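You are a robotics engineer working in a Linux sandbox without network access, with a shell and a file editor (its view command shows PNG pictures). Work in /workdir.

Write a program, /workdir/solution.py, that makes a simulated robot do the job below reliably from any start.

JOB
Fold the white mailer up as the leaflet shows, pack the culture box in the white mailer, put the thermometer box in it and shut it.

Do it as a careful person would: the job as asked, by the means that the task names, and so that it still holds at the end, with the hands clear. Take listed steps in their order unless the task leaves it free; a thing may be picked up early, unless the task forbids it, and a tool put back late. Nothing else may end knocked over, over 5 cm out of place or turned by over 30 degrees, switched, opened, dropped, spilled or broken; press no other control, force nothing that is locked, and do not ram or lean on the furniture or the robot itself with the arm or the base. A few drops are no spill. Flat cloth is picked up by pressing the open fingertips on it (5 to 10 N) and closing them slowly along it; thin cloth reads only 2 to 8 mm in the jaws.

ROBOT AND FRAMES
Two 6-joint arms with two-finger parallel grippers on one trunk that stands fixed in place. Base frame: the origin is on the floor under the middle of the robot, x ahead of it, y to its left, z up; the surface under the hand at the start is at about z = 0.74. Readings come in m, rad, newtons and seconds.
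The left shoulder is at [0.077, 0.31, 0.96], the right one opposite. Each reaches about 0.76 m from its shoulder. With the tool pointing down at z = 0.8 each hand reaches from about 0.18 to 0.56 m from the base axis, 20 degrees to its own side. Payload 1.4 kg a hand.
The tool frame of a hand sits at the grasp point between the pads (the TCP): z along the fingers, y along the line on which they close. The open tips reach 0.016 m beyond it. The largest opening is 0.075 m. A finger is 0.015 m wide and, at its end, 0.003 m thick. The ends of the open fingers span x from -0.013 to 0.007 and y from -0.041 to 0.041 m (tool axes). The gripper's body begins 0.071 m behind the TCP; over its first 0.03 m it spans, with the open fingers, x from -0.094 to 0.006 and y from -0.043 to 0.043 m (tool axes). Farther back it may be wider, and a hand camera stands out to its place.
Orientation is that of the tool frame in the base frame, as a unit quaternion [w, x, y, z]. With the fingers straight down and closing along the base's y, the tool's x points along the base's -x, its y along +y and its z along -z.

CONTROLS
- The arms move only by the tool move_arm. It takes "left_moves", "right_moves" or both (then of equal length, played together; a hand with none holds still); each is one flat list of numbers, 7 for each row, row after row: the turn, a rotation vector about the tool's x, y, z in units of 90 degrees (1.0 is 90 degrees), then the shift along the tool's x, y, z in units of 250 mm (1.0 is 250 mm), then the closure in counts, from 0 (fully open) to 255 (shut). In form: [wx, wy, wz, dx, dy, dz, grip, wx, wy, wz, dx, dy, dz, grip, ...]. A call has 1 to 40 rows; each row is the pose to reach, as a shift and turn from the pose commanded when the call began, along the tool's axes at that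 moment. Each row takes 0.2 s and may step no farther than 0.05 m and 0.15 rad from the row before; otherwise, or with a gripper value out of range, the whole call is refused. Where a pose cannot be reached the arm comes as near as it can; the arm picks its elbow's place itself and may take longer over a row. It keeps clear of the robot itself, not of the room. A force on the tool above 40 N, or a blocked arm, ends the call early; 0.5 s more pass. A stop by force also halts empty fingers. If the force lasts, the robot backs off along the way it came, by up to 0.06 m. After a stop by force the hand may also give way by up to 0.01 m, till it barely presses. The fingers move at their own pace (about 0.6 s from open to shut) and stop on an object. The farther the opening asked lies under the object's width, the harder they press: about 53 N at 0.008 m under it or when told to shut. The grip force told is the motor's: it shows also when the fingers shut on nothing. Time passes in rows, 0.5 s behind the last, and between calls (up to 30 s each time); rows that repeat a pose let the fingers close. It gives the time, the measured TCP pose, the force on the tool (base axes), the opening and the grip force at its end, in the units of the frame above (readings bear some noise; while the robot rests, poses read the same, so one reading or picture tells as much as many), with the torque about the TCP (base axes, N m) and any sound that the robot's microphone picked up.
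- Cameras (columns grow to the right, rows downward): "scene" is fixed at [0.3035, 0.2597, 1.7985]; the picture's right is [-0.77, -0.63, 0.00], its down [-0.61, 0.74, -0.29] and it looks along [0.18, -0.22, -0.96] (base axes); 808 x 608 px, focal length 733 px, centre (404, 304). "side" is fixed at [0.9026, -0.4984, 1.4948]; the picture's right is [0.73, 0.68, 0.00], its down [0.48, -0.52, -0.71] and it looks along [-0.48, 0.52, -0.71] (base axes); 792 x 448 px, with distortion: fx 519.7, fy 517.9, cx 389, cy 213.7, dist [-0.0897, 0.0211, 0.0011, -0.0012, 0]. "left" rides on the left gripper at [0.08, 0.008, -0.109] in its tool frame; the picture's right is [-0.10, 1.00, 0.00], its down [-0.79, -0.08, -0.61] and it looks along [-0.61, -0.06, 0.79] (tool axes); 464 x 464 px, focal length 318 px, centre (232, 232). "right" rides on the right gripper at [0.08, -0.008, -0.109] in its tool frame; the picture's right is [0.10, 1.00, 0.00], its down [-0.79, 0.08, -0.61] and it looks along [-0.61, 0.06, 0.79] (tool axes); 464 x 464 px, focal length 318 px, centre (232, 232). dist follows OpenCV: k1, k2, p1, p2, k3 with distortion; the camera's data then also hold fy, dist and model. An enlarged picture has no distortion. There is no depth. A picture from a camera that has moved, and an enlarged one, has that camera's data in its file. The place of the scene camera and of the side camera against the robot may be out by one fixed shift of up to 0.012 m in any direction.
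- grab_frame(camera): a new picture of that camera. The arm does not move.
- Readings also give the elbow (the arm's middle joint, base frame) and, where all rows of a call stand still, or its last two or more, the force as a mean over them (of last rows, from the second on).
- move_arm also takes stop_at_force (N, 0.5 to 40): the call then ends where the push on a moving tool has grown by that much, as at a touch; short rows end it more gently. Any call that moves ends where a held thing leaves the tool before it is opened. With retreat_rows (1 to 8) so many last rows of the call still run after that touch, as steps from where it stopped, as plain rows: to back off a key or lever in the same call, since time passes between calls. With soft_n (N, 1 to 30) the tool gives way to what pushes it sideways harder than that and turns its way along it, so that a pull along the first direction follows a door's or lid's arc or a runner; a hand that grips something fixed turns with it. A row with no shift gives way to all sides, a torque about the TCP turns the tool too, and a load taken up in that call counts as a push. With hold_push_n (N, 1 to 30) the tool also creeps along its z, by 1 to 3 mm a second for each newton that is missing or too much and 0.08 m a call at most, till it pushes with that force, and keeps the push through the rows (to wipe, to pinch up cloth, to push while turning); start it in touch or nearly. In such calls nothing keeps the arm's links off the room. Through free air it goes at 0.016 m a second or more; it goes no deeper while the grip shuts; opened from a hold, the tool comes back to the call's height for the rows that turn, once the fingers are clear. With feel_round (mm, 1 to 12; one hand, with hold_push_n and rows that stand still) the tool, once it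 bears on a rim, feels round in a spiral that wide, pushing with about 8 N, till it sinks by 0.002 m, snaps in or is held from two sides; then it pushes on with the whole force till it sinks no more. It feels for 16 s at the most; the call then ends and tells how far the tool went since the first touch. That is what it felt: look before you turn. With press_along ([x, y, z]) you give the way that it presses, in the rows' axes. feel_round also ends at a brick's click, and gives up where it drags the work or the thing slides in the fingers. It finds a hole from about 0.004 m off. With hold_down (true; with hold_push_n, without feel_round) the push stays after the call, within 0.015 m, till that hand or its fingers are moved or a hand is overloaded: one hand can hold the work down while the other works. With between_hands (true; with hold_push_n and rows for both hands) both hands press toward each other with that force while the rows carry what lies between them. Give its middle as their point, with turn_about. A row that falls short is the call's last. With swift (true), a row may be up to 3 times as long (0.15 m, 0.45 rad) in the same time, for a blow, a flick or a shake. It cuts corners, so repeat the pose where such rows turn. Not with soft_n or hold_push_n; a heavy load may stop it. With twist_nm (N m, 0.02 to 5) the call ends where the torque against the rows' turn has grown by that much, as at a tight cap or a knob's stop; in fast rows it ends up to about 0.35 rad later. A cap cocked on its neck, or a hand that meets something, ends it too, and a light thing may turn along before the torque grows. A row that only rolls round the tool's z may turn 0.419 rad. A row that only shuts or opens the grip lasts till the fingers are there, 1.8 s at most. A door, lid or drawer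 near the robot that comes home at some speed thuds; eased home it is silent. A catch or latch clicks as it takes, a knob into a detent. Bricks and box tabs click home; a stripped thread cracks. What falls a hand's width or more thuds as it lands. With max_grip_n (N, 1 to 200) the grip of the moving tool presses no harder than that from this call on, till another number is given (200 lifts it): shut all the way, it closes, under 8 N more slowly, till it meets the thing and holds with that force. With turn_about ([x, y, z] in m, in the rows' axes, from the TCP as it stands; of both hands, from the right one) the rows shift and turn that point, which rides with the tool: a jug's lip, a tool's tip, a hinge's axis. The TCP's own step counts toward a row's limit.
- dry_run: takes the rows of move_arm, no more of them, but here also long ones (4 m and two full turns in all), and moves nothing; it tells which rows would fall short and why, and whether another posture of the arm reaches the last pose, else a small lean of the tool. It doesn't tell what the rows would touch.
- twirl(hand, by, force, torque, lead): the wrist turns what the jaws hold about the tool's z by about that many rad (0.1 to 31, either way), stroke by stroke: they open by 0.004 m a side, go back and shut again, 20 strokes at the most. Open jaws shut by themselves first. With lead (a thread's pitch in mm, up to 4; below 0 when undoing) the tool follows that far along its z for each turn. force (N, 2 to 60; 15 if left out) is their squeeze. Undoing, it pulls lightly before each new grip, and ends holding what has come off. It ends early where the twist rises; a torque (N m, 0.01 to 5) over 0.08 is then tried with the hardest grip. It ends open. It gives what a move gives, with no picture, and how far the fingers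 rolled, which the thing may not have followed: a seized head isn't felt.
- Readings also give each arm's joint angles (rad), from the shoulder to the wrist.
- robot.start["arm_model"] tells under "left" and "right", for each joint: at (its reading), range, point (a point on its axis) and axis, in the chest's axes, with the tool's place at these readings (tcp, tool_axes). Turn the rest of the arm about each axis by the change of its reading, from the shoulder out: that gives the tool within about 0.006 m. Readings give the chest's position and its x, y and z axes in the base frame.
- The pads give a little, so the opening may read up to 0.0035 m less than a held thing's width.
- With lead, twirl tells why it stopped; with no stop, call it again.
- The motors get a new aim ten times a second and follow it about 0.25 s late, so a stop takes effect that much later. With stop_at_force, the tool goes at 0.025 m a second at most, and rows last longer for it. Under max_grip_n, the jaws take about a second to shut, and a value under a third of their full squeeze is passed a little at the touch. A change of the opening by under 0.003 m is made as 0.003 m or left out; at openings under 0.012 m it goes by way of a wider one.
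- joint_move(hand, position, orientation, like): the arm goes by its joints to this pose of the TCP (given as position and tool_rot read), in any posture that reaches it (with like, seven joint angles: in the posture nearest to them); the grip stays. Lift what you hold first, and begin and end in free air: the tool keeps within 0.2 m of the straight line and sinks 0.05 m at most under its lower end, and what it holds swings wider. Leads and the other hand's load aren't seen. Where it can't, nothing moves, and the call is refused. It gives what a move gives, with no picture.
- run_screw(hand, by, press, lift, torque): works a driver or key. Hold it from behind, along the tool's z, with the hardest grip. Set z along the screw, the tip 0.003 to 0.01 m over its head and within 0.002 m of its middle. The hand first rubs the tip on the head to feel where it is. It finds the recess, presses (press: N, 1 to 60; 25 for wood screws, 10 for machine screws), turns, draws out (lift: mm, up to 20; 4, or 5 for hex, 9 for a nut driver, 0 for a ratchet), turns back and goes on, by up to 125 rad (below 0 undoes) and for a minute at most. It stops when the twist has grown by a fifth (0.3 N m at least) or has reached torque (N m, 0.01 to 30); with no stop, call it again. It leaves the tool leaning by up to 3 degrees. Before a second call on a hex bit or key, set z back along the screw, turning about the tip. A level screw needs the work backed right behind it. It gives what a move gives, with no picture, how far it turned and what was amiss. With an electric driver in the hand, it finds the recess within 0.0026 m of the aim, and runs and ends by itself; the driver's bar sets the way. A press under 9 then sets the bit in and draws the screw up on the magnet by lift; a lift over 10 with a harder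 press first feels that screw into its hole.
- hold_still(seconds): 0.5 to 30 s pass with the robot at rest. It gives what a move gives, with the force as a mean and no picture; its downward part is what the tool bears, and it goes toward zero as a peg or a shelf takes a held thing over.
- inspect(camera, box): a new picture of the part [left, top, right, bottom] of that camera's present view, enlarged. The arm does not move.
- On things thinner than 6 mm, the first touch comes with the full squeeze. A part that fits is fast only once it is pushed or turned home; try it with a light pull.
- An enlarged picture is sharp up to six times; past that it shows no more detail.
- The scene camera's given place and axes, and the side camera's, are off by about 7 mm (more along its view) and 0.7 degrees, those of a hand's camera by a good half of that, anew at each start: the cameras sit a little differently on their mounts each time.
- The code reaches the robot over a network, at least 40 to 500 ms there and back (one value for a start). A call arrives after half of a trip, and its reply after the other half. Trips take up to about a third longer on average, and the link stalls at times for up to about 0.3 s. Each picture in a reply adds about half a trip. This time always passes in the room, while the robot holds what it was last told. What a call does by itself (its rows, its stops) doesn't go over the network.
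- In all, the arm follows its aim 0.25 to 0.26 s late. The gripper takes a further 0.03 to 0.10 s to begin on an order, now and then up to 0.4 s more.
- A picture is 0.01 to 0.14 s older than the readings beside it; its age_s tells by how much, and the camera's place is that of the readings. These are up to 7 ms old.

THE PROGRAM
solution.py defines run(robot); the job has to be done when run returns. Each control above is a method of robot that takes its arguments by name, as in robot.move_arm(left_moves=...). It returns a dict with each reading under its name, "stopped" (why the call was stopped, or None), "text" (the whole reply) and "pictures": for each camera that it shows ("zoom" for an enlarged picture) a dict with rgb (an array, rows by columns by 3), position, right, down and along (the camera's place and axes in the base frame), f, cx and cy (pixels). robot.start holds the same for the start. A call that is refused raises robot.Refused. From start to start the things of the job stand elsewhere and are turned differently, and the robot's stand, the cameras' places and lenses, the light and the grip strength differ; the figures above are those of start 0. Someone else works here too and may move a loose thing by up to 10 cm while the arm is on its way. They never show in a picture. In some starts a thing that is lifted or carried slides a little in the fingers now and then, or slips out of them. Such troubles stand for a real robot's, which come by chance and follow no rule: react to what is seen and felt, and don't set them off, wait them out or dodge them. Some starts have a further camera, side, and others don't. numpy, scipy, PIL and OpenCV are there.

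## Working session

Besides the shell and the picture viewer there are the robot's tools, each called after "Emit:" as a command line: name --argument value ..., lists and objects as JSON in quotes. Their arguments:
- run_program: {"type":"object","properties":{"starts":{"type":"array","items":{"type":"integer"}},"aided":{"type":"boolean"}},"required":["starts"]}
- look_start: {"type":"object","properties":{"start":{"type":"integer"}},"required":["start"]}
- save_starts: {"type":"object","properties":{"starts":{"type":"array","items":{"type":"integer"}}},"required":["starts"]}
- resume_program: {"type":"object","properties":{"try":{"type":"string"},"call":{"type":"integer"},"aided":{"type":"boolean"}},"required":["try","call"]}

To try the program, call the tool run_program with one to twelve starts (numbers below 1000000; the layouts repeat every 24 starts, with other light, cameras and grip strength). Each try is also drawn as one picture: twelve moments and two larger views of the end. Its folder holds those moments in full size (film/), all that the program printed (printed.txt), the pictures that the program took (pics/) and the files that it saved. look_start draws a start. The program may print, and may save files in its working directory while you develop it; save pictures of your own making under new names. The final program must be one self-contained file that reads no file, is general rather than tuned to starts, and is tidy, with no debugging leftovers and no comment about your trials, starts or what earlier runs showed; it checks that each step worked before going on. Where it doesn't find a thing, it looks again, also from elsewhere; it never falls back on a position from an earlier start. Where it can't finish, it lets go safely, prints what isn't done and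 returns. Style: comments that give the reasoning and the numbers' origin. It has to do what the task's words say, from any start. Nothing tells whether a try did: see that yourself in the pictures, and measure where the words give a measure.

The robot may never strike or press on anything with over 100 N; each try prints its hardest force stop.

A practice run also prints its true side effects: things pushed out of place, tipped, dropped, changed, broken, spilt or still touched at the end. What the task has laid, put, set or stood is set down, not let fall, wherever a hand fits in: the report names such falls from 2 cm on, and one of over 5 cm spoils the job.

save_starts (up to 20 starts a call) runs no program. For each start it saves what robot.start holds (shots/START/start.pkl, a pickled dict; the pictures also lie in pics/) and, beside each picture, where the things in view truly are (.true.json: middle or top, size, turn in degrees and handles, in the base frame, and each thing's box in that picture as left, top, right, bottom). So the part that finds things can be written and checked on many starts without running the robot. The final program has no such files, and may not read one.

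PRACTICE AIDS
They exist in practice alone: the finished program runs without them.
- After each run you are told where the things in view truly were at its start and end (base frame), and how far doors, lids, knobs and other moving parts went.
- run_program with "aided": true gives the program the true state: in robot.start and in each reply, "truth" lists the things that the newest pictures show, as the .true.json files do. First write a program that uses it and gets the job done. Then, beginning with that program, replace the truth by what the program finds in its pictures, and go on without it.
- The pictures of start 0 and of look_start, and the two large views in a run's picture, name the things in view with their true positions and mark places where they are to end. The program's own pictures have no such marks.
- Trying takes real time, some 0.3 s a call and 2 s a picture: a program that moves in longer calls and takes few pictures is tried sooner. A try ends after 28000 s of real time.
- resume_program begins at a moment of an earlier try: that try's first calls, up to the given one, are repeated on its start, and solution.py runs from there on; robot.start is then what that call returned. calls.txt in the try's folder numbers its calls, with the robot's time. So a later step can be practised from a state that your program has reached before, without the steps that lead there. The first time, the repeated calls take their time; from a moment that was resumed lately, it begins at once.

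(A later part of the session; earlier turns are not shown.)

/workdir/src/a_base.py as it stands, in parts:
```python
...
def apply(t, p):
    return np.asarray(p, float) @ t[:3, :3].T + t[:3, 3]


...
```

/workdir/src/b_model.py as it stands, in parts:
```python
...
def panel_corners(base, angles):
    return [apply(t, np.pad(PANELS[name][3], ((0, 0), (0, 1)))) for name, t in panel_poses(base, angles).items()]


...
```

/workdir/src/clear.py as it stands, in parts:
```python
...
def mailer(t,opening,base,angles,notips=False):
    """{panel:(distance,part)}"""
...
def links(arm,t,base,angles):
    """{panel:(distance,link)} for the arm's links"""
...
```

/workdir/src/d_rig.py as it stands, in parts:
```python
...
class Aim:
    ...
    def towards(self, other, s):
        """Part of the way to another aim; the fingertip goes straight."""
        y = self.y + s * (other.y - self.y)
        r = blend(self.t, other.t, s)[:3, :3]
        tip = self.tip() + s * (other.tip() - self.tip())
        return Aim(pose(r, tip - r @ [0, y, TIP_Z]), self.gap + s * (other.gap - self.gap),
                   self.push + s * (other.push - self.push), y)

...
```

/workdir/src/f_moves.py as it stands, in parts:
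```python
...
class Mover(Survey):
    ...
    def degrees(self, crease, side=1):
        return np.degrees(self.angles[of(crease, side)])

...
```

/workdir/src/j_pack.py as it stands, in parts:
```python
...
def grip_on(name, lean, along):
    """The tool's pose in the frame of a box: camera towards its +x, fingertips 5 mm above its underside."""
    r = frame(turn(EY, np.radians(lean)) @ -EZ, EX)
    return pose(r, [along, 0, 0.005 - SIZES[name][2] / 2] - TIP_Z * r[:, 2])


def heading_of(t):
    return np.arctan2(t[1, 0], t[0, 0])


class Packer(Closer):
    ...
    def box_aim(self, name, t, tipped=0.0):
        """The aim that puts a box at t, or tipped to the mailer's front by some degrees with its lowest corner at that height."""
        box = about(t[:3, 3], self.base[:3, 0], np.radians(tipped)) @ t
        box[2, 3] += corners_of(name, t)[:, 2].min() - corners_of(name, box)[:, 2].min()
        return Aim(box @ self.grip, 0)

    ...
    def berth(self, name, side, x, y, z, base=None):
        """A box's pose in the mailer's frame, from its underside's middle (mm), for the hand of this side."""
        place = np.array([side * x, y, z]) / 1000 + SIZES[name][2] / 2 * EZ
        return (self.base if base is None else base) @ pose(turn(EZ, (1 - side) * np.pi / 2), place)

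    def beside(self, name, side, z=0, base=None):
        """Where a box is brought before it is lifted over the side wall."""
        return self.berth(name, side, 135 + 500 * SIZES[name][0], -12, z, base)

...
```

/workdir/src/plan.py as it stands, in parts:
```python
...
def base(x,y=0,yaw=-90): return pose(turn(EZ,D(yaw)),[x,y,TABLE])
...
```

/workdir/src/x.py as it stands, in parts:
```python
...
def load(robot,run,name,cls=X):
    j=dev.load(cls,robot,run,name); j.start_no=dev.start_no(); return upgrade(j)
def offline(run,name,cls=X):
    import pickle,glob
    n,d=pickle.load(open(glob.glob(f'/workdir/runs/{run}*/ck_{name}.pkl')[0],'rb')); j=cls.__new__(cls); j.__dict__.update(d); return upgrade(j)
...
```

View /workdir/v/a.png

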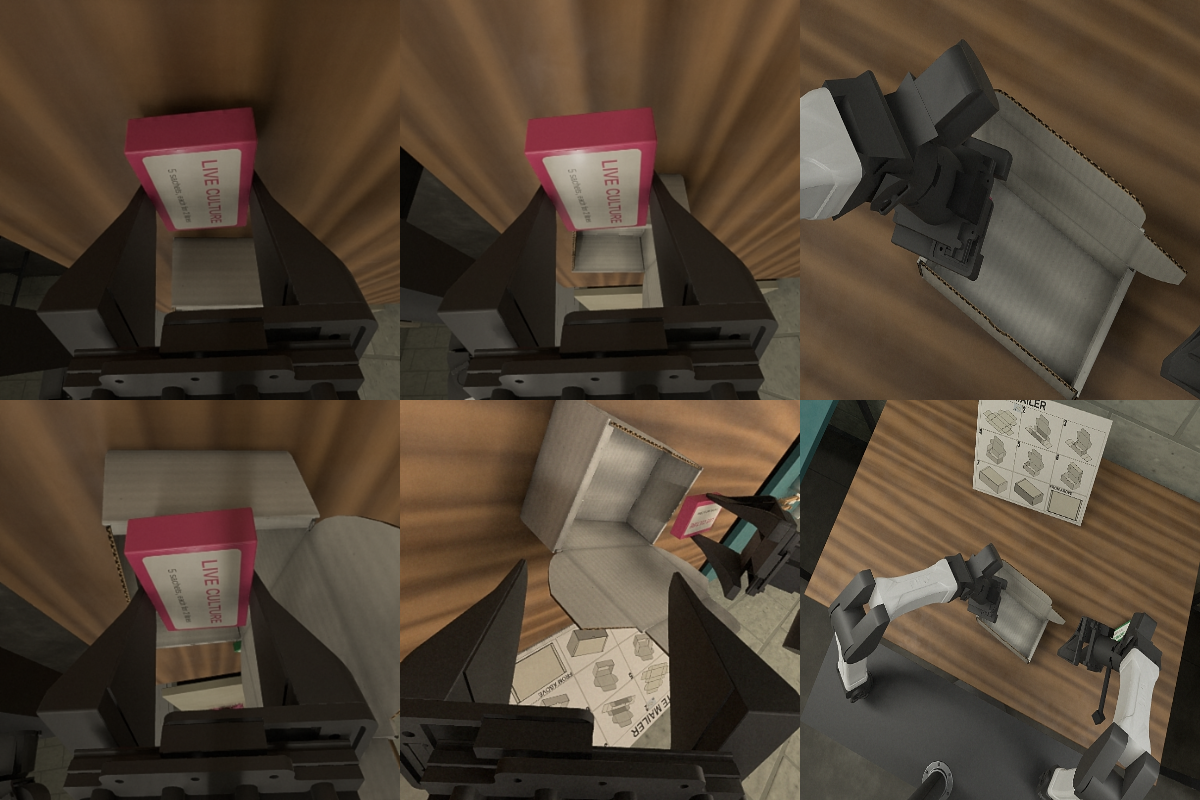

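```bash
cd /workdir && cat src/clear.py; cat /tmp/m2.py; cat src/dev.py; sed -n 1,343p src/d_rig.py
```

```text
"""dev: clearances between hands, arms, mailer panels, table (metres)"""
from d_rig import *
from scipy.spatial import ConvexHull
import functools
def _edges(p,step):
    h=ConvexHull(p); pts=[p]
    es={tuple(sorted((a,b))) for s in h.simplices for a,b in ((s[0],s[1]),(s[1],s[2]),(s[0],s[2]))}
    for a,b in es:
        n=int(np.linalg.norm(p[a]-p[b])/step)
        if n: pts.append(p[a]+(p[b]-p[a])*(np.arange(1,n+1)/(n+1))[:,None])
    return np.concatenate(pts),np.unique(h.equations.round(6),axis=0)
@functools.lru_cache(None)
def shape(mm):
    parts=hand_parts(mm/1000*1.044); out=[_edges(p,0.003 if i in(0,4) else 0.006 if i<8 else 0.012) for i,p in enumerate(parts)]
    pts=np.concatenate([o[0] for o in out]); idx=np.concatenate([[i]*len(o[0]) for i,o in enumerate(out)])
    n=max(len(o[1]) for o in out); pl=np.array([np.concatenate([o[1]]+[o[1][:1]]*(n-len(o[1]))) for o in out])
    return pts,idx,pl
PN=['f+tip','f+1','f+2','f+3','f-tip','f-1','f-2','f-3','rail','cyl','j5','stalk','cam']
def to_hand(pts,t,opening):
    pl=shape(round(opening*1000))[2]; q=apply(inv(t),pts)
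    d=(q@pl.reshape(-1,4)[:,:3].T+pl.reshape(-1,4)[:,3]).reshape(len(q),*pl.shape[:2]).max(2)
    return d  # points x parts
from scipy.optimize import nnls
LB={'fore':(2,(.10,.325),(-.04,.04),(1.25,1.318)),'j4':(3,(.29,.365),(-.04,.04),(1.245,1.318)),'j5':(3,(.35,.413),(-.035,.035),(1.175,1.252)),'grip':(4,(.295,.355),(-.03,.03),(1.13,1.245))}
def pieces(arm,t,opening):
    h=arm.hand; q=arm.motor_angles(t)[0]+arm.errors[:6]; points,axes=LINES[h]; T=arm.foot(arm.errors); F=[]
    for i in range(5): T=T@about(points[i],axes[i],q[i]-Q_REF[i]); F.append(T@pose(None,[0,.3*SIDE[h],0]))
    d={n:apply(F[v[0]],box_corners(*v[1:])) for n,v in LB.items()}
    d.update({n:apply(t,p) for n,p in zip(PN,hand_parts(opening*1.044)) if n!='j5'}); return d
def cdist(P,Q):
    M=(P[:,None]-Q[None]).reshape(-1,3); w,_=nnls(np.vstack([M.T,np.full(len(M),10.)]),[0,0,0,10.]); return np.linalg.norm(M.T@w)
def between(pa,pb,cap=0.06):
    na,nb=list(pa),list(pb); A,B=np.array([pa[n] for n in na]),np.array([pb[n] for n in nb])
    ca,cb=A.mean(1),B.mean(1); u=cb[None]-ca[:,None]; u/=np.linalg.norm(u,axis=2,keepdims=True)
    low=np.einsum('jpk,ijk->ijp',B,u).min(2)-np.einsum('ipk,ijk->ijp',A,u).max(2)
    best=(cap,'','')
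    for k in np.argsort(low,None):
        i,j=divmod(k,len(nb))
        if low[i,j]-0.008>=best[0] or best[0]<=1e-5: break
        d=cdist(A[i],B[j])-(0.008 if na[i] in LB or nb[j] in LB else 0)
        best=min(best,(d,na[i],nb[j]))
    return best
def hands(a,ta,oa,b,tb,ob): return between(pieces(a,ta,oa),pieces(b,tb,ob))
def trunk(arm,t,opening):
    """clearance to the shoulder plate (x<0.135, z .82...90) and to the own upper arm"""
    P=pieces(arm,t,opening); P.pop('fore'); h=arm.hand
    q=arm.motor_angles(t)[0]; points,axes=LINES[h]; T=about(points[0],axes[0],q[0])@about(points[1],axes[1],q[1])@pose(None,[0,.3*SIDE[h],0])
    return between(P,{'plate':box_corners((-.2,.135),(-.45,.45),(.77,.905)),'upper':apply(T,box_corners((.045,.115),(-.04,.04),(.92,1.2)))})
def _hull(o):
    return ConvexHull(o).equations
HULL={n:_hull(p[3]) for n,p in PANELS.items()}
RIMS={n:np.c_[along_outline(p[3],0.003)[0],np.full(len(along_outline(p[3],0.003)[0]),0.0015)] if n[0]!='top' else np.array([[np.sign(n[1])*.1696,y,.0015] for y in np.linspace(-.058,.058,30)]) for n,p in PANELS.items()}
def mailer(t,opening,base,angles,notips=False):
    """{panel:(distance,part)}"""
    pts,idx,_=shape(round(opening*1000)); w=apply(t,pts); out={}
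    for n,P in panel_poses(base,angles).items():
        q=apply(inv(P),w); d2=(q[:,:2]@HULL[n][:,:2].T+HULL[n][:,2]).max(1); dz=np.abs(q[:,2]-0.0015)-0.0015
        d=np.where((d2>0)&(dz>0),np.hypot(d2,dz),np.maximum(d2,dz))
        flat=P[2,2]>.999 and P[2,3]<TABLE+.001
        if notips and flat: continue
        i=d.argmin(); out[n]=(d[i],PN[idx[i]])
        if notips and d[i]<.01:
            d=to_hand(apply(P,RIMS[n]),t,opening); i,k=np.unravel_index(d.argmin(),d.shape); out[n]=min(out[n],(d[i,k],PN[k]))
    if notips:
        d=w[:,2]-TABLE+np.where(pts[:,2]>-.005,.01,0); i=d.argmin(); out['table']=(d[i],PN[idx[i]])
    return out
def nm(n): return n if isinstance(n,str) else n[0]+'+-'[n[1]<0]
def near(t,opening,base,angles,lim=0.006):
    return ' '.join(f"{nm(n)}:{d*1000:.0f}({p})" for n,(d,p) in mailer(t,opening,base,angles).items() if d<lim)

def _faces(n):
    o=PANELS[n][3]; g=np.stack(np.meshgrid(np.arange(o[:,0].min(),o[:,0].max(),.012),np.arange(o[:,1].min(),o[:,1].max(),.012)),-1).reshape(-1,2); g=g[inside(o,g)]
    return np.concatenate([RIMS[n][::2],np.c_[g,np.full(len(g),.0015)]])
FACES={n:_faces(n) for n in PANELS}
def links(arm,t,base,angles):
    """{panel:(distance,link)} for the arm's links"""
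    h=arm.hand; q=arm.motor_angles(t)[0]+arm.errors[:6]; points,axes=LINES[h]; T=arm.foot(arm.errors); F=[]
    for i in range(5): T=T@about(points[i],axes[i],q[i]-Q_REF[i]); F.append(inv(T@pose(None,[0,.3*SIDE[h],0])))
    out={}
    for n,P in panel_poses(base,angles).items():
        if n not in('lid','tuck') and n[0] not in('wing','inner'): continue
        for l,v in LB.items():
            p=apply(F[v[0]]@P,FACES[n]); B=np.array(v[1:]); e=np.maximum(B[:,0]-p,p-B[:,1])
            d=(np.linalg.norm(np.maximum(e,0),axis=1)+np.minimum(e.max(1),0)).min(); out[n]=min(out.get(n,(9,)),(d,l))
    return out
import sys; sys.path.insert(0,'/workdir/src')
from x import *
for run in ('096_start252','096_start249'):
  j=offline(run,'cult'); 
  for name,side,keys in ((THERMOMETER,1,[(y,z,tp,g) for y,z,tp,g in ((-20,92,2,32),(-20,60,2,32),(-22,26,2,32),(-22,16,1,32),(-20,3,4,32),(-20,3,2,32),(-20,3,0,32),(-18,3,0,38),(-18,3,2,38))]),(CULTURE,-1,[(17,26,20,52),(25,3,22,52),(28,3,22,52),(28,3,22,58),(28,3,24,58)])):
    j.grip=grip_on(name,*PACKING_GRIPS[name][0]); h=HAND_AT[side]
    for y,z,tp,g in keys:
        a=j.box_aim(name,j.berth(name,side,6 if side>0 else 29,y,z),tp); m=clear.mailer(a.t,g/1044,j.base,j.angles,True); l=clear.links(j.arms[h],a.t,j.base,j.angles)
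        print(name[:4],y,z,tp,g,' '.join(f'{clear.nm(n)}:{d*1000:.0f}({p})' for n,(d,p) in [*m.items(),*l.items()] if d<.012))
"""Development harness: counts calls, checkpoints, truth logging, labelled snapshots."""
import pickle, os, glob, re, numpy as np, cv2
np.set_printoptions(precision=1,suppress=True,linewidth=200)
class Proxy:
    def __init__(s,robot,n=0): s._r=robot; s.n=n; s.start=robot.start; s.Refused=robot.Refused; s.last=robot.start; s.npic=0; s.recent=[]
    def __getattr__(s,k):
        f=getattr(s._r,k)
        def call(**a):
            s.n+=1; r=f(**a); s.last=r; s.recent=s.recent[-3:]+[r]
            if r.get('stopped'): print('call',s.n,'STOPPED',r['stopped'].replace('; the commanded pose is now the measured one','')[11:])
            extra=[l for l in r['text'].split('\n') if not re.match(r'(t:|stops so far|stopped in|(left|right) joints allow|(left|right)_[a-z_ ]+:|chest|taken|[\d.]+ times)',l)]
            if extra: print('call',s.n,'TEXT',extra)
            return r
        return call
def save(job,name,quiet=False):
    r=job.robot; d={k:v for k,v in job.__dict__.items() if k not in('robot','reply')}
    pickle.dump((r.n,d),open(f'ck_{name}.pkl','wb')); quiet or print('checkpoint',name,'call',r.n,'t',job.reply['t'])
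def load(cls,robot,run,name):
    n,d=pickle.load(open(glob.glob(f'/workdir/runs/{run}*start{start_no()}/ck_{name}.pkl')[0],'rb'))
    job=cls.__new__(cls); job.__dict__.update(d); job.robot=Proxy(robot,n); job.reply=robot.start
    return job
def truth(job):
    return {t['name'].replace('white mailer','').strip():t for t in job.robot.last.get('truth',[]) or []}
def angles(job,label=''):
    T=truth(job); m=T.get('')
    print(label,'|',(m['centre'],m['yaw'],m['tilt']) if m else None,' '.join(f"{''.join(w[0] for w in n.split())+('k' if n=='tuck flap' else '')}={t['now']:.0f}" for n,t in sorted(T.items()) if 'now' in t and abs(t['now'])>0.6))
def snap(job,label,centre=None,r=0.2,cams=('side',)):
    from c_see import Picture, apply, box_corners
    c=job.base[:3,3]+[0,0,0.04] if centre is None else np.array(centre)
    for cam in cams:
        if cam in('left','right'): im=job.robot.grab_frame(camera=cam)['pictures'][cam]['rgb']
        else:
            if cam=='side': d=pickle.load(open(f"/workdir/shots/{job.start_no}/start.pkl",'rb'))['pictures']['side']; p=Picture(d)
            else: p=job.scene
            u=p.project(c); k=r*p.f/np.linalg.norm(p.pose[:3,3]-c); h,w=p.hidden.shape
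            b=[max(0,u[0]-k),max(0,u[1]-k*h/w),min(w,u[0]+k),min(h,u[1]+k*h/w)]
            im=job.robot.inspect(camera=cam,box=[int(v) for v in b])['pictures']['zoom']['rgb']
        im=im[...,::-1].copy(); cv2.putText(im,label,(8,30),0,1,(0,255,255),2)
        job.robot.npic+=1; cv2.imwrite(f'snap_{job.robot.npic:03d}.jpg',im)
    angles(job,label)
def start_no(): return int(re.search(r'start(\d+)',os.getcwd()).group(1))
def pack(p):
    import copy; q=copy.copy(p); q.rgb=cv2.imencode('.png',p.rgb)[1]; q.hidden=cv2.imencode('.png',p.hidden)[1]; q.blue=None; return q
def unpack(q):
    q.rgb=cv2.imdecode(q.rgb,-1); q.hidden=cv2.imdecode(q.hidden,-1); q.blue=cv2.GaussianBlur(q.rgb[...,2].astype(np.float32),(0,0),.7); return q
from c_things import *


# ------------------------------------------------- where the hands truly are
def gravity_torques(hand, q):
    """Rough torques of the arm's own weight; they only serve to scale its sag."""
    t, pts, axes = forward(hand, q)
    masses = np.array([0, 1.4, 1.0, 0.45, 0.4, 0.6])
    centres = np.array([pts[0], (pts[1] + pts[2]) / 2, (pts[2] + pts[3]) / 2, (pts[3] + pts[4]) / 2, pts[5],
                        apply(t, [-0.044, 0, -0.09])])
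    moments = np.cumsum((masses[:, None] * centres)[::-1], 0)[::-1] - np.cumsum(masses[::-1])[::-1, None] * pts
    return -9.81 * (moments[:, 1] * axes[:, 0] - moments[:, 0] * axes[:, 1])


def beam_gap(t):
    """The robot refuses commands that put the open hand this near the beam under its shoulders (from dry_run)."""
    x, y, z = apply(t, HAND_BODY).T
    return (x[(z < 0.88) & (np.abs(y) < 0.44)] - 0.161).min(initial=1.0)


class Arm:
    """The readings come from the motors. What lies between them and the true tool pose is
    fitted at each start: the joints' zero errors, sag and play, and the place of the arm's foot."""

    # zero errors (rad), sag (rad / N m), play (rad), foot (rad, m): typical values and their spread
    MEAN = np.r_[np.zeros(6), [0, 7e-4, 5e-4, 9e-3, 0.012, 0], [-0.0023, -0.0012, -5e-4, -9e-4, -0.0025, -0.0013],
                 [0, -0.015, 0, 0, 0, 0]]
    SIGMA = np.r_[[0.02, 0.015, 0.02, 0.05, 0.04, 0.03], [1e-6, 5e-4, 1e-3, 5e-3, 8e-3, 1e-6], np.full(6, 8e-4),
                  [0.006, 0.01, 0.015, 0.025, 0.025, 0.005]]
    # How far a command has to lead each joint before friction lets it move (rad, and rad more for
    # each N m of its load), and how far it hangs under its command; all as read in free air.
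    FRICTION = np.array([0.007, 0.01, 0.008, 0.02, 0.016, 0.0125])
    LOAD_FRICTION = np.array([0, 0.002, 0.002, 0.007, 0, 0])
    DROOP = np.array([0, 0.003, 0.002, 0.0015, 0, 0])
    # The joints' stiffness (N m / rad), from the forces read while pressing on the table.
    STIFFNESS = np.array([70, 75, 70, 12, 10, 8])

    def __init__(self, hand):
        self.hand = hand
        self.errors = self.MEAN.copy()
        self.mount = None
        self.friction, self.droop = self.FRICTION.copy(), self.DROOP.copy()
        self.q = None
        self.heading = np.zeros(6)
        self.command = None
        self.goal = None
        self.lags = []
        self.opening = OPEN
        self.grip_limit = 200
        self.sent = None
        self.carrying = self.jolted = False

    def foot(self, errors):
        shoulder = pose(None, LINES[self.hand][0][0])
        return shoulder @ twist(errors[18:]) @ inv(shoulder)

    def true_pose(self, q=None, heading=None, errors=None):
        q, heading = (self.q, self.heading) if q is None else (q, heading)
        e = self.errors if errors is None else errors
        bent = q + e[:6] + e[6:12] * gravity_torques(self.hand, q) + e[12:18] * heading
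        return self.foot(e) @ forward(self.hand, bent)[0]

    def motor_angles(self, t):
        """Motor angles that put the tool truly at t (play aside), and their margin to the limits."""
        e = self.errors
        q, margin = inverse(self.hand, inv(self.foot(e)) @ t)
        q = q - e[:6] - e[6:12] * gravity_torques(self.hand, q)
        return q, min(margin, (q - Q_MIN).min(), (Q_MAX - q).min())

    def nearest_angles(self, aim):
        """The same for an aim. One that lies at the edge of the reach is tilted about its fingertip, by up
        to 15 degrees: about the line between the fingertips, or any way if they are shut."""
        best = self.motor_angles(aim.t)
        for angle in np.radians(np.arange(1, 16)):
            if best[1] > 0.03:
                break
            axes = [way * aim.t[:3, k] for k in ((1, 0) if aim.gap < 0.001 and not self.carrying else (1,)) for way in (1, -1)]
            best = max([best] + [self.motor_angles(about(aim.tip(), axis, angle) @ aim.t) for axis in axes], key=lambda b: b[1])
        return best

    def trunk_gap(self, t, q=None):
        """How far the open hand stays ahead of the trunk, which ends at x = 0.135, and of what the
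        robot allows at these motor angles."""
        read = forward(self.hand, self.motor_angles(t)[0] if q is None else q)[0]
        return min(apply(inv(self.foot(self.errors)) @ t, HAND_BODY)[:, 0].min() - 0.135, beam_gap(read))

    def ease(self, t):
        """The margin to the joints' limits or, if that is less, to the trunk; 0.01 m counts as 0.1 rad."""
        q, margin = self.motor_angles(t)
        return min(margin, 10 * self.trunk_gap(t, q) - 0.05)

    def load_friction(self, q):
        return self.LOAD_FRICTION * np.abs(gravity_torques(self.hand, q))

    def tip(self):
        """Where the fingertip that the hand works with truly is."""
        return apply(self.true_pose(), [0, self.goal.y, TIP_Z])

    def miss(self):
        return self.goal.tip() - self.tip()

    def shortfall(self):
        """The further force that would bring the fingertip from where it is to where it should be."""
        t, pts, axes = forward(self.hand, self.q)
        levers = np.cross(axes, apply(t, [0, self.goal.y, TIP_Z]) - pts)
        return np.linalg.solve(levers.T @ (levers / self.STIFFNESS[:, None]), self.miss())

    def calibrate(self, told_mount, fingers, views):
        """Fit the errors to camera poses that were measured on the blank."""
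        def weight(information, floor):
            spread = np.linalg.inv(information + np.eye(6)) + np.diag(floor ** 2)
            return np.linalg.cholesky(np.linalg.inv(spread)).T

        # What the model leaves unexplained is about 2 mrad and 0.5 mm.
        weights = [weight(v[3], np.array([0.002] * 3 + [0.0005] * 3)) for v in views]
        finger_weight = weight(fingers[1], np.array([0.002] * 3 + [0.0005] * 3))

        def misses(x):
            errors, mount = self.MEAN + x[:24] * self.SIGMA, told_mount @ twist(x[24:] * MOUNT_SIGMA)
            out = [x, finger_weight @ (x[24:] * MOUNT_SIGMA - fingers[0])]
            for (q, heading, seen, _), w in zip(views, weights):
                d = inv(seen) @ self.true_pose(q, heading, errors) @ mount
                out.append(w @ np.r_[rotvec(d[:3, :3]), d[:3, 3]])
            return np.concatenate(out)

        fit = least_squares(misses, np.zeros(30), loss="soft_l1", f_scale=2.5, max_nfev=25)
        self.errors = self.MEAN + fit.x[:24] * self.SIGMA
        self.mount = told_mount @ twist(fit.x[24:] * MOUNT_SIGMA)
        return np.sqrt(np.mean(fit.fun[36:] ** 2))


class Trouble(Exception):
    """A step went wrong; the text says how."""


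def need(condition, otherwise):
    if not condition:
        raise Trouble(otherwise)


class Aim:
    """What a hand is to do at one moment: its true pose, its opening, and the force (base
    axes) with which it pushes at a fingertip, which lies at this y of the tool."""

    def __init__(self, t, gap, push=0, y=0.0):
        self.t, self.gap, self.push, self.y = t, gap, np.zeros(3) + push, y

    def tip(self):
        return apply(self.t, [0, self.y, TIP_Z])

    def towards(self, other, s):
        """Part of the way to another aim; the fingertip goes straight."""
        y = self.y + s * (other.y - self.y)
        r = blend(self.t, other.t, s)[:3, :3]
        tip = self.tip() + s * (other.tip() - self.tip())
        return Aim(pose(r, tip - r @ [0, y, TIP_Z]), self.gap + s * (other.gap - self.gap),
                   self.push + s * (other.push - self.push), y)

    def shifted(self, by):
        return Aim(pose(None, by) @ self.t, self.gap, y=self.y)

    def pushing(self, force):
        aim = copy.copy(self)
        aim.push = np.zeros(3) + force
        return aim


def through(start, aims, step=0.012):
    """One aim for each row of 0.2 s: at most step (m), and 6 rad or 600 N for each metre of it."""
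    path = []
    for b in aims:
        a = path[-1] if path else start
        d, turned = apart(a.t, b.t)
        n = int(max(d, turned / 6, np.linalg.norm(b.push - a.push) / 600, abs(b.gap - a.gap) / 2) / step) + 1
        path += [a.towards(b, (i + 1) / n) for i in range(n)]
    return path


class Rig:
    """Both arms, driven along true poses with their errors and friction allowed for."""

    def __init__(self, robot):
        self.robot = robot
        self.arms = {hand: Arm(hand) for hand in HANDS}
        self.reply = None
        self.clicks = 0
        self.note(robot.start)
        for hand, arm in self.arms.items():
            arm.mount = inv(self.read_pose(hand)) @ Picture(robot.start["pictures"][hand]).told

    def read_pose(self, hand):
        w, x, y, z = self.reply[hand + "_tool_rot"]
        return pose(Rotation.from_quat([x, y, z, w]).as_matrix(), self.reply[hand + "_position"])

    def note(self, reply):
        self.reply = reply
        self.clicks += sum(line.count("click") for line in reply["text"].splitlines() if line.startswith("heard"))
        for hand, arm in self.arms.items():
            arm.q = np.array(reply[hand + "_joint angles"])[[0, 1, 3, 4, 5, 6]]
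            arm.opening = reply[hand + "_gripper_width"]
        return reply

    def take_over(self, hand):
        """Rows count from the last command, which no reading tells: give one that is known."""
        arm = self.arms[hand]
        t = forward(hand, arm.q)[0]
        x, y, z, w = Rotation.from_matrix(t[:3, :3]).as_quat()
        try:
            self.note(self.robot.joint_move(hand=hand, position=t[:3, 3].tolist(), orientation=[w, x, y, z],
                                            like=np.insert(arm.q, 2, 0).tolist()))
            arm.jolted = False
        except self.robot.Refused:
            # Close to the trunk this is refused; the reading has to do till the hand is in the open.
            arm.jolted = True
        arm.command = t
        self.resume(hand)

    def resume(self, hand):
        """Go on from where a hand truly is."""
        arm = self.arms[hand]
        arm.goal = Aim(arm.true_pose(), arm.goal.gap if arm.goal else OPEN)

    def commands(self, arm, path):
        """Joint commands for a path. The joints are springs with friction: each is led by its
        friction the way it moves, and by the twist that gives the wanted force."""
        mark, out = arm.nearest_angles(arm.goal)[0], []
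        for aim in path:
            q, margin = arm.nearest_angles(aim)
            need(margin > -0.03, "the %s hand cannot reach %s" % (arm.hand, np.round(aim.tip(), 3)))
            # A joint turns round only once the path has gone back by more than the readings' grain.
            moved = np.abs(q - mark) > np.where((q - mark) * arm.heading > 0, 0, 0.002)
            arm.heading = np.where(moved, np.sign(q - mark), arm.heading)
            mark = np.where(moved, q, mark)
            lead = arm.heading * (arm.friction + arm.load_friction(q) - arm.errors[12:18]) - arm.droop
            t, pts, axes = forward(arm.hand, q)
            lead += np.cross(axes, apply(t, [0, aim.y, TIP_Z]) - pts) @ aim.push / arm.STIFFNESS
            # A hard push puts the command well behind the hand, at times too near the trunk.
            t = forward(arm.hand, q + lead)[0]
            q = inverse(arm.hand, pose(None, -beam_gap(t) * EX) @ t)[0] if beam_gap(t) < 0 else q + lead
            out.append(np.r_[np.clip(q, Q_MIN + 0.002, Q_MAX - 0.002), aim.gap])
        arm.goal = path[-1]
        return out

    def follow(self, rest=1, **paths):
        """Move the named hands along their paths, together; rest more rows let them settle."""
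        wanted = [self.commands(self.arms[hand], path) for hand, path in paths.items()]
        steps = [np.array([qs[min(k, len(qs) - 1)] for qs in wanted]) for k in range(max(map(len, wanted)) + rest)]
        hands = list(paths)
        for _ in range(len(steps) // 10 + 8):
            hands, steps = self.play(hands, steps)
            if not steps:
                return
        raise Trouble("the move keeps being stopped")

    def play(self, hands, steps):
        """One call of move_arm for the first of these joint commands; returns the hands and commands still to do."""
        arms = [self.arms[hand] for hand in hands]
        last = np.array([np.r_[inverse(arm.hand, arm.command)[0], q[6]] for arm, q in zip(arms, steps[0])])
        rows = []
        for step in steps:
            # Rows are put in where a step would pass the robot's limits of 0.05 m and 0.15 rad.
            gaps = [apart(forward(hand, a)[0], forward(hand, b)[0]) for hand, a, b in zip(hands, last, step)]
            n = max(max(int(d / 0.046), int(a / 0.14)) for d, a in gaps) + 1
            rows += [last + (step - last) * (i + 1) / n for i in range(n)]
            last = step
        moves = {}
        for k, arm in enumerate(arms):
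            numbers = []
            for row in rows[:40]:
                d = inv(arm.command) @ forward(arm.hand, row[k])[0]
                closure = round(255 * np.clip(1 - row[k, 6] / OPEN, 0, 1))
                numbers += [*(rotvec(d[:3, :3]) / (np.pi / 2)), *(d[:3, 3] / 0.25), closure]
            moves[arm.hand + "_moves"] = [float(v) for v in numbers]
        reply = self.note(self.robot.move_arm(**moves, max_grip_n=min(arm.grip_limit for arm in arms)))
        for arm, sent in zip(arms, rows[:40][-1]):
            arm.command, arm.sent = forward(arm.hand, sent)[0], sent
        trouble = reply["stopped"] or next((key for key in reply if "out of reach" in key), None)
        if not trouble:
            return hands, rows[40:]
        if "now the measured one" not in trouble:
            for hand in hands:
                self.take_over(hand)
            raise Trouble(trouble)
        # A stop leaves both hands with commands that are known only roughly.
        for hand, arm in self.arms.items():
            arm.command, arm.jolted = self.read_pose(hand), True
        row = re.search(r"row (\d+)", trouble)
        if "held thing" in trouble and row and not any(arm.carrying for arm in arms):
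            # A flap that slides off a pad counts as a lost load, which it is not. The stop has
            # also eased the hand that holds the work down, so that one joins in from here on.
            holders = [hand for hand, arm in self.arms.items() if hand not in hands and arm.goal.push.any()]
            k = int(row.group(1)) - 1
            return hands + holders, [np.vstack([row, *(self.arms[hand].sent for hand in holders)]) for row in rows[k:k + 1] + rows[k:]]
        for hand in HANDS:
            self.resume(hand)
        raise Trouble(trouble)

    def go(self, hand, *aims, step=0.012, rest=1):
        self.follow(rest, **{hand: through(self.arms[hand].goal, aims, step)})

    def arrive(self, hand, *aims, step=0.012, within=0.0025):
        """Go through free air, and once or twice more if the fingertip ends too far off."""
        self.go(hand, *aims, step=step, rest=2)
        for _ in range(2):
            if np.linalg.norm(self.arms[hand].miss()) > within:
                self.resume(hand)
                self.go(hand, aims[-1], rest=2)

    def swing(self, hand, target, start=None, step=0.035):
        """A path to an aim that is straight in the joints, for long ways through free air."""
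        arm = self.arms[hand]
        start = start or arm.goal
        a, b = arm.nearest_angles(start)[0], arm.nearest_angles(target)[0]
        n = max(int(np.abs(b - a).max() / (3 * step)), int(apart(start.t, target.t)[0] / step)) + 1
        return [Aim(arm.true_pose(a + (b - a) * (i + 1) / n, 0), target.gap) for i in range(n - 1)] + [target]

    def learn_friction(self, hand):
        """After a move through free air, each joint trails its command by its friction and droop."""
        arm = self.arms[hand]
        arm.lags.append((arm.heading, inverse(hand, arm.command)[0] - arm.q - arm.heading * arm.load_friction(arm.q)))
        headings, lags = (np.array(v) for v in zip(*arm.lags))
        for i in range(6):
            rows = np.r_[np.c_[headings[:, i], -np.ones(len(lags))], np.eye(2)]
            arm.friction[i], arm.droop[i] = np.linalg.pinv(rows) @ np.r_[lags[:, i], arm.FRICTION[i], arm.DROOP[i]]

    def hand_picture(self, hand):
        arm = self.arms[hand]
        pic = Picture(self.robot.grab_frame(camera=hand)["pictures"][hand])
        pic.pose = arm.true_pose() @ arm.mount
        pic.hide([apply(arm.true_pose(), p) for p in hand_parts(arm.opening)[:9]] + self.body(OTHER[hand]), 6)
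        return pic

    def body(self, hand):
        """Convex pieces that cover a hand and its arm."""
        arm = self.arms[hand]
        t = arm.true_pose()
        _, pts, axes = forward(hand, arm.q)
        # The fifth joint's motor stands out ahead of the wrist.
        pts[5] += 0.07 * SIDE[hand] * axes[4]
        pts = apply(arm.foot(arm.errors), pts)
        ball = 0.05 * np.concatenate([np.eye(3), -np.eye(3), box_corners(*[(-0.577, 0.577)] * 3)])
        links = [np.concatenate([pts[i] + ball, pts[j] + ball]) for i, j in ((1, 2), (2, 3), (3, 5), (4, 5))]
        return [apply(t, p) for p in hand_parts(arm.opening)] + links
```

```bash
cd /workdir && cat > /tmp/n1.py <<'E'
import sys; sys.path.insert(0,'/workdir/src')
from x import *
for run,ck in (('100_start251','L22'),('100_start247','sides'),('100_start254','L19'),('096_start252','cult')):
  j=offline(run,ck); print(run,j.base[:3,3]*1000,np.degrees(heading_of(j.base)),j.degrees('back'),j.degrees('lid'),j.degrees('tuck'),j.degrees('wing',1),j.degrees('wing',-1))
  for name,side,k in ((CULTURE,-1,(29,-5,OVER_WALL,6)),(THERMOMETER,1,(6,-20,OVER_WALL,2))):
    j.grip=grip_on(name,*PACKING_GRIPS[name][0]); h=HAND_AT[side]; g=SIZES[name][1]
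    a0=j.box_aim(name,j.beside(name,side,OVER_WALL)); a1=j.box_aim(name,j.berth(name,side,*k[:3]),k[3]); b=j.box_aim(name,j.beside(name,side,12))
    for a in [b.towards(a0,s) for s in (0,.5)]+[a0.towards(a1,s) for s in np.linspace(0,1,7)]:
        m=clear.mailer(a.t,g/1.044,j.base,j.angles,True); l=clear.links(j.arms[h],a.t,j.base,j.angles)
        s=' '.join(f'{clear.nm(n)}:{d*1000:.0f}({p})' for n,(d,p) in [*m.items(),*[(n,(d,p.upper())) for n,(d,p) in l.items()]] if d<.02 and n!='table')
        if s: print('  ',name[:4],apply(inv(j.base),a.tip())*1000,s)
E
python /tmp/n1.py
cat > /tmp/n2.py <<'E'
import sys; sys.path.insert(0,'/workdir/src')
from x import *
import json
j=offline('100_start251','L22'); j.grip=grip_on(CULTURE,25,0); out=[]
for n,z in (('594_left',12),('596_left',92)):
    im=cv2.imread(f'runs/100_start251/pics/{n}.png'); t=j.box_aim(CULTURE,j.beside(CULTURE,-1,z)).t@j.arms['left'].mount
    d=json.load(open(f'runs/100_start251/pics/{n}.json')); f=d['f']
    for c in panel_corners(j.base,j.angles):
        p=apply(inv(t),c); uv=231.5+f*p[:,:2]/p[:,2:]; cv2.polylines(im,[uv.astype(np.int32)],True,(0,255,0),1)
    out.append(im)
cv2.imwrite('v/a.png',cv2.resize(np.hstack(out),None,fx=1.4,fy=1.4))
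E
python /tmp/n2.py
```

```text
100_start251 [396.3   1.7 740. ] -89.42578811336706 89.18278538562636 -0.4013675866321714 0.0 -2.034564328434472 0.0
100_start247 [391.8  -0.  740. ] -91.66288543486857 89.57701591146278 -0.6645415606388009 0.0 -1.1531516195493934 0.0
100_start254 [387.6  -0.7 740. ] -90.28668654140897 89.31807104475175 -0.4102115302043803 0.0 -2.469533796491806 0.0
096_start252 [389.3  15.7 740. ] -93.67762032000452 90.24438942290944 -0.31790664246565575 0.0 -2.747134583337627 0.0
```

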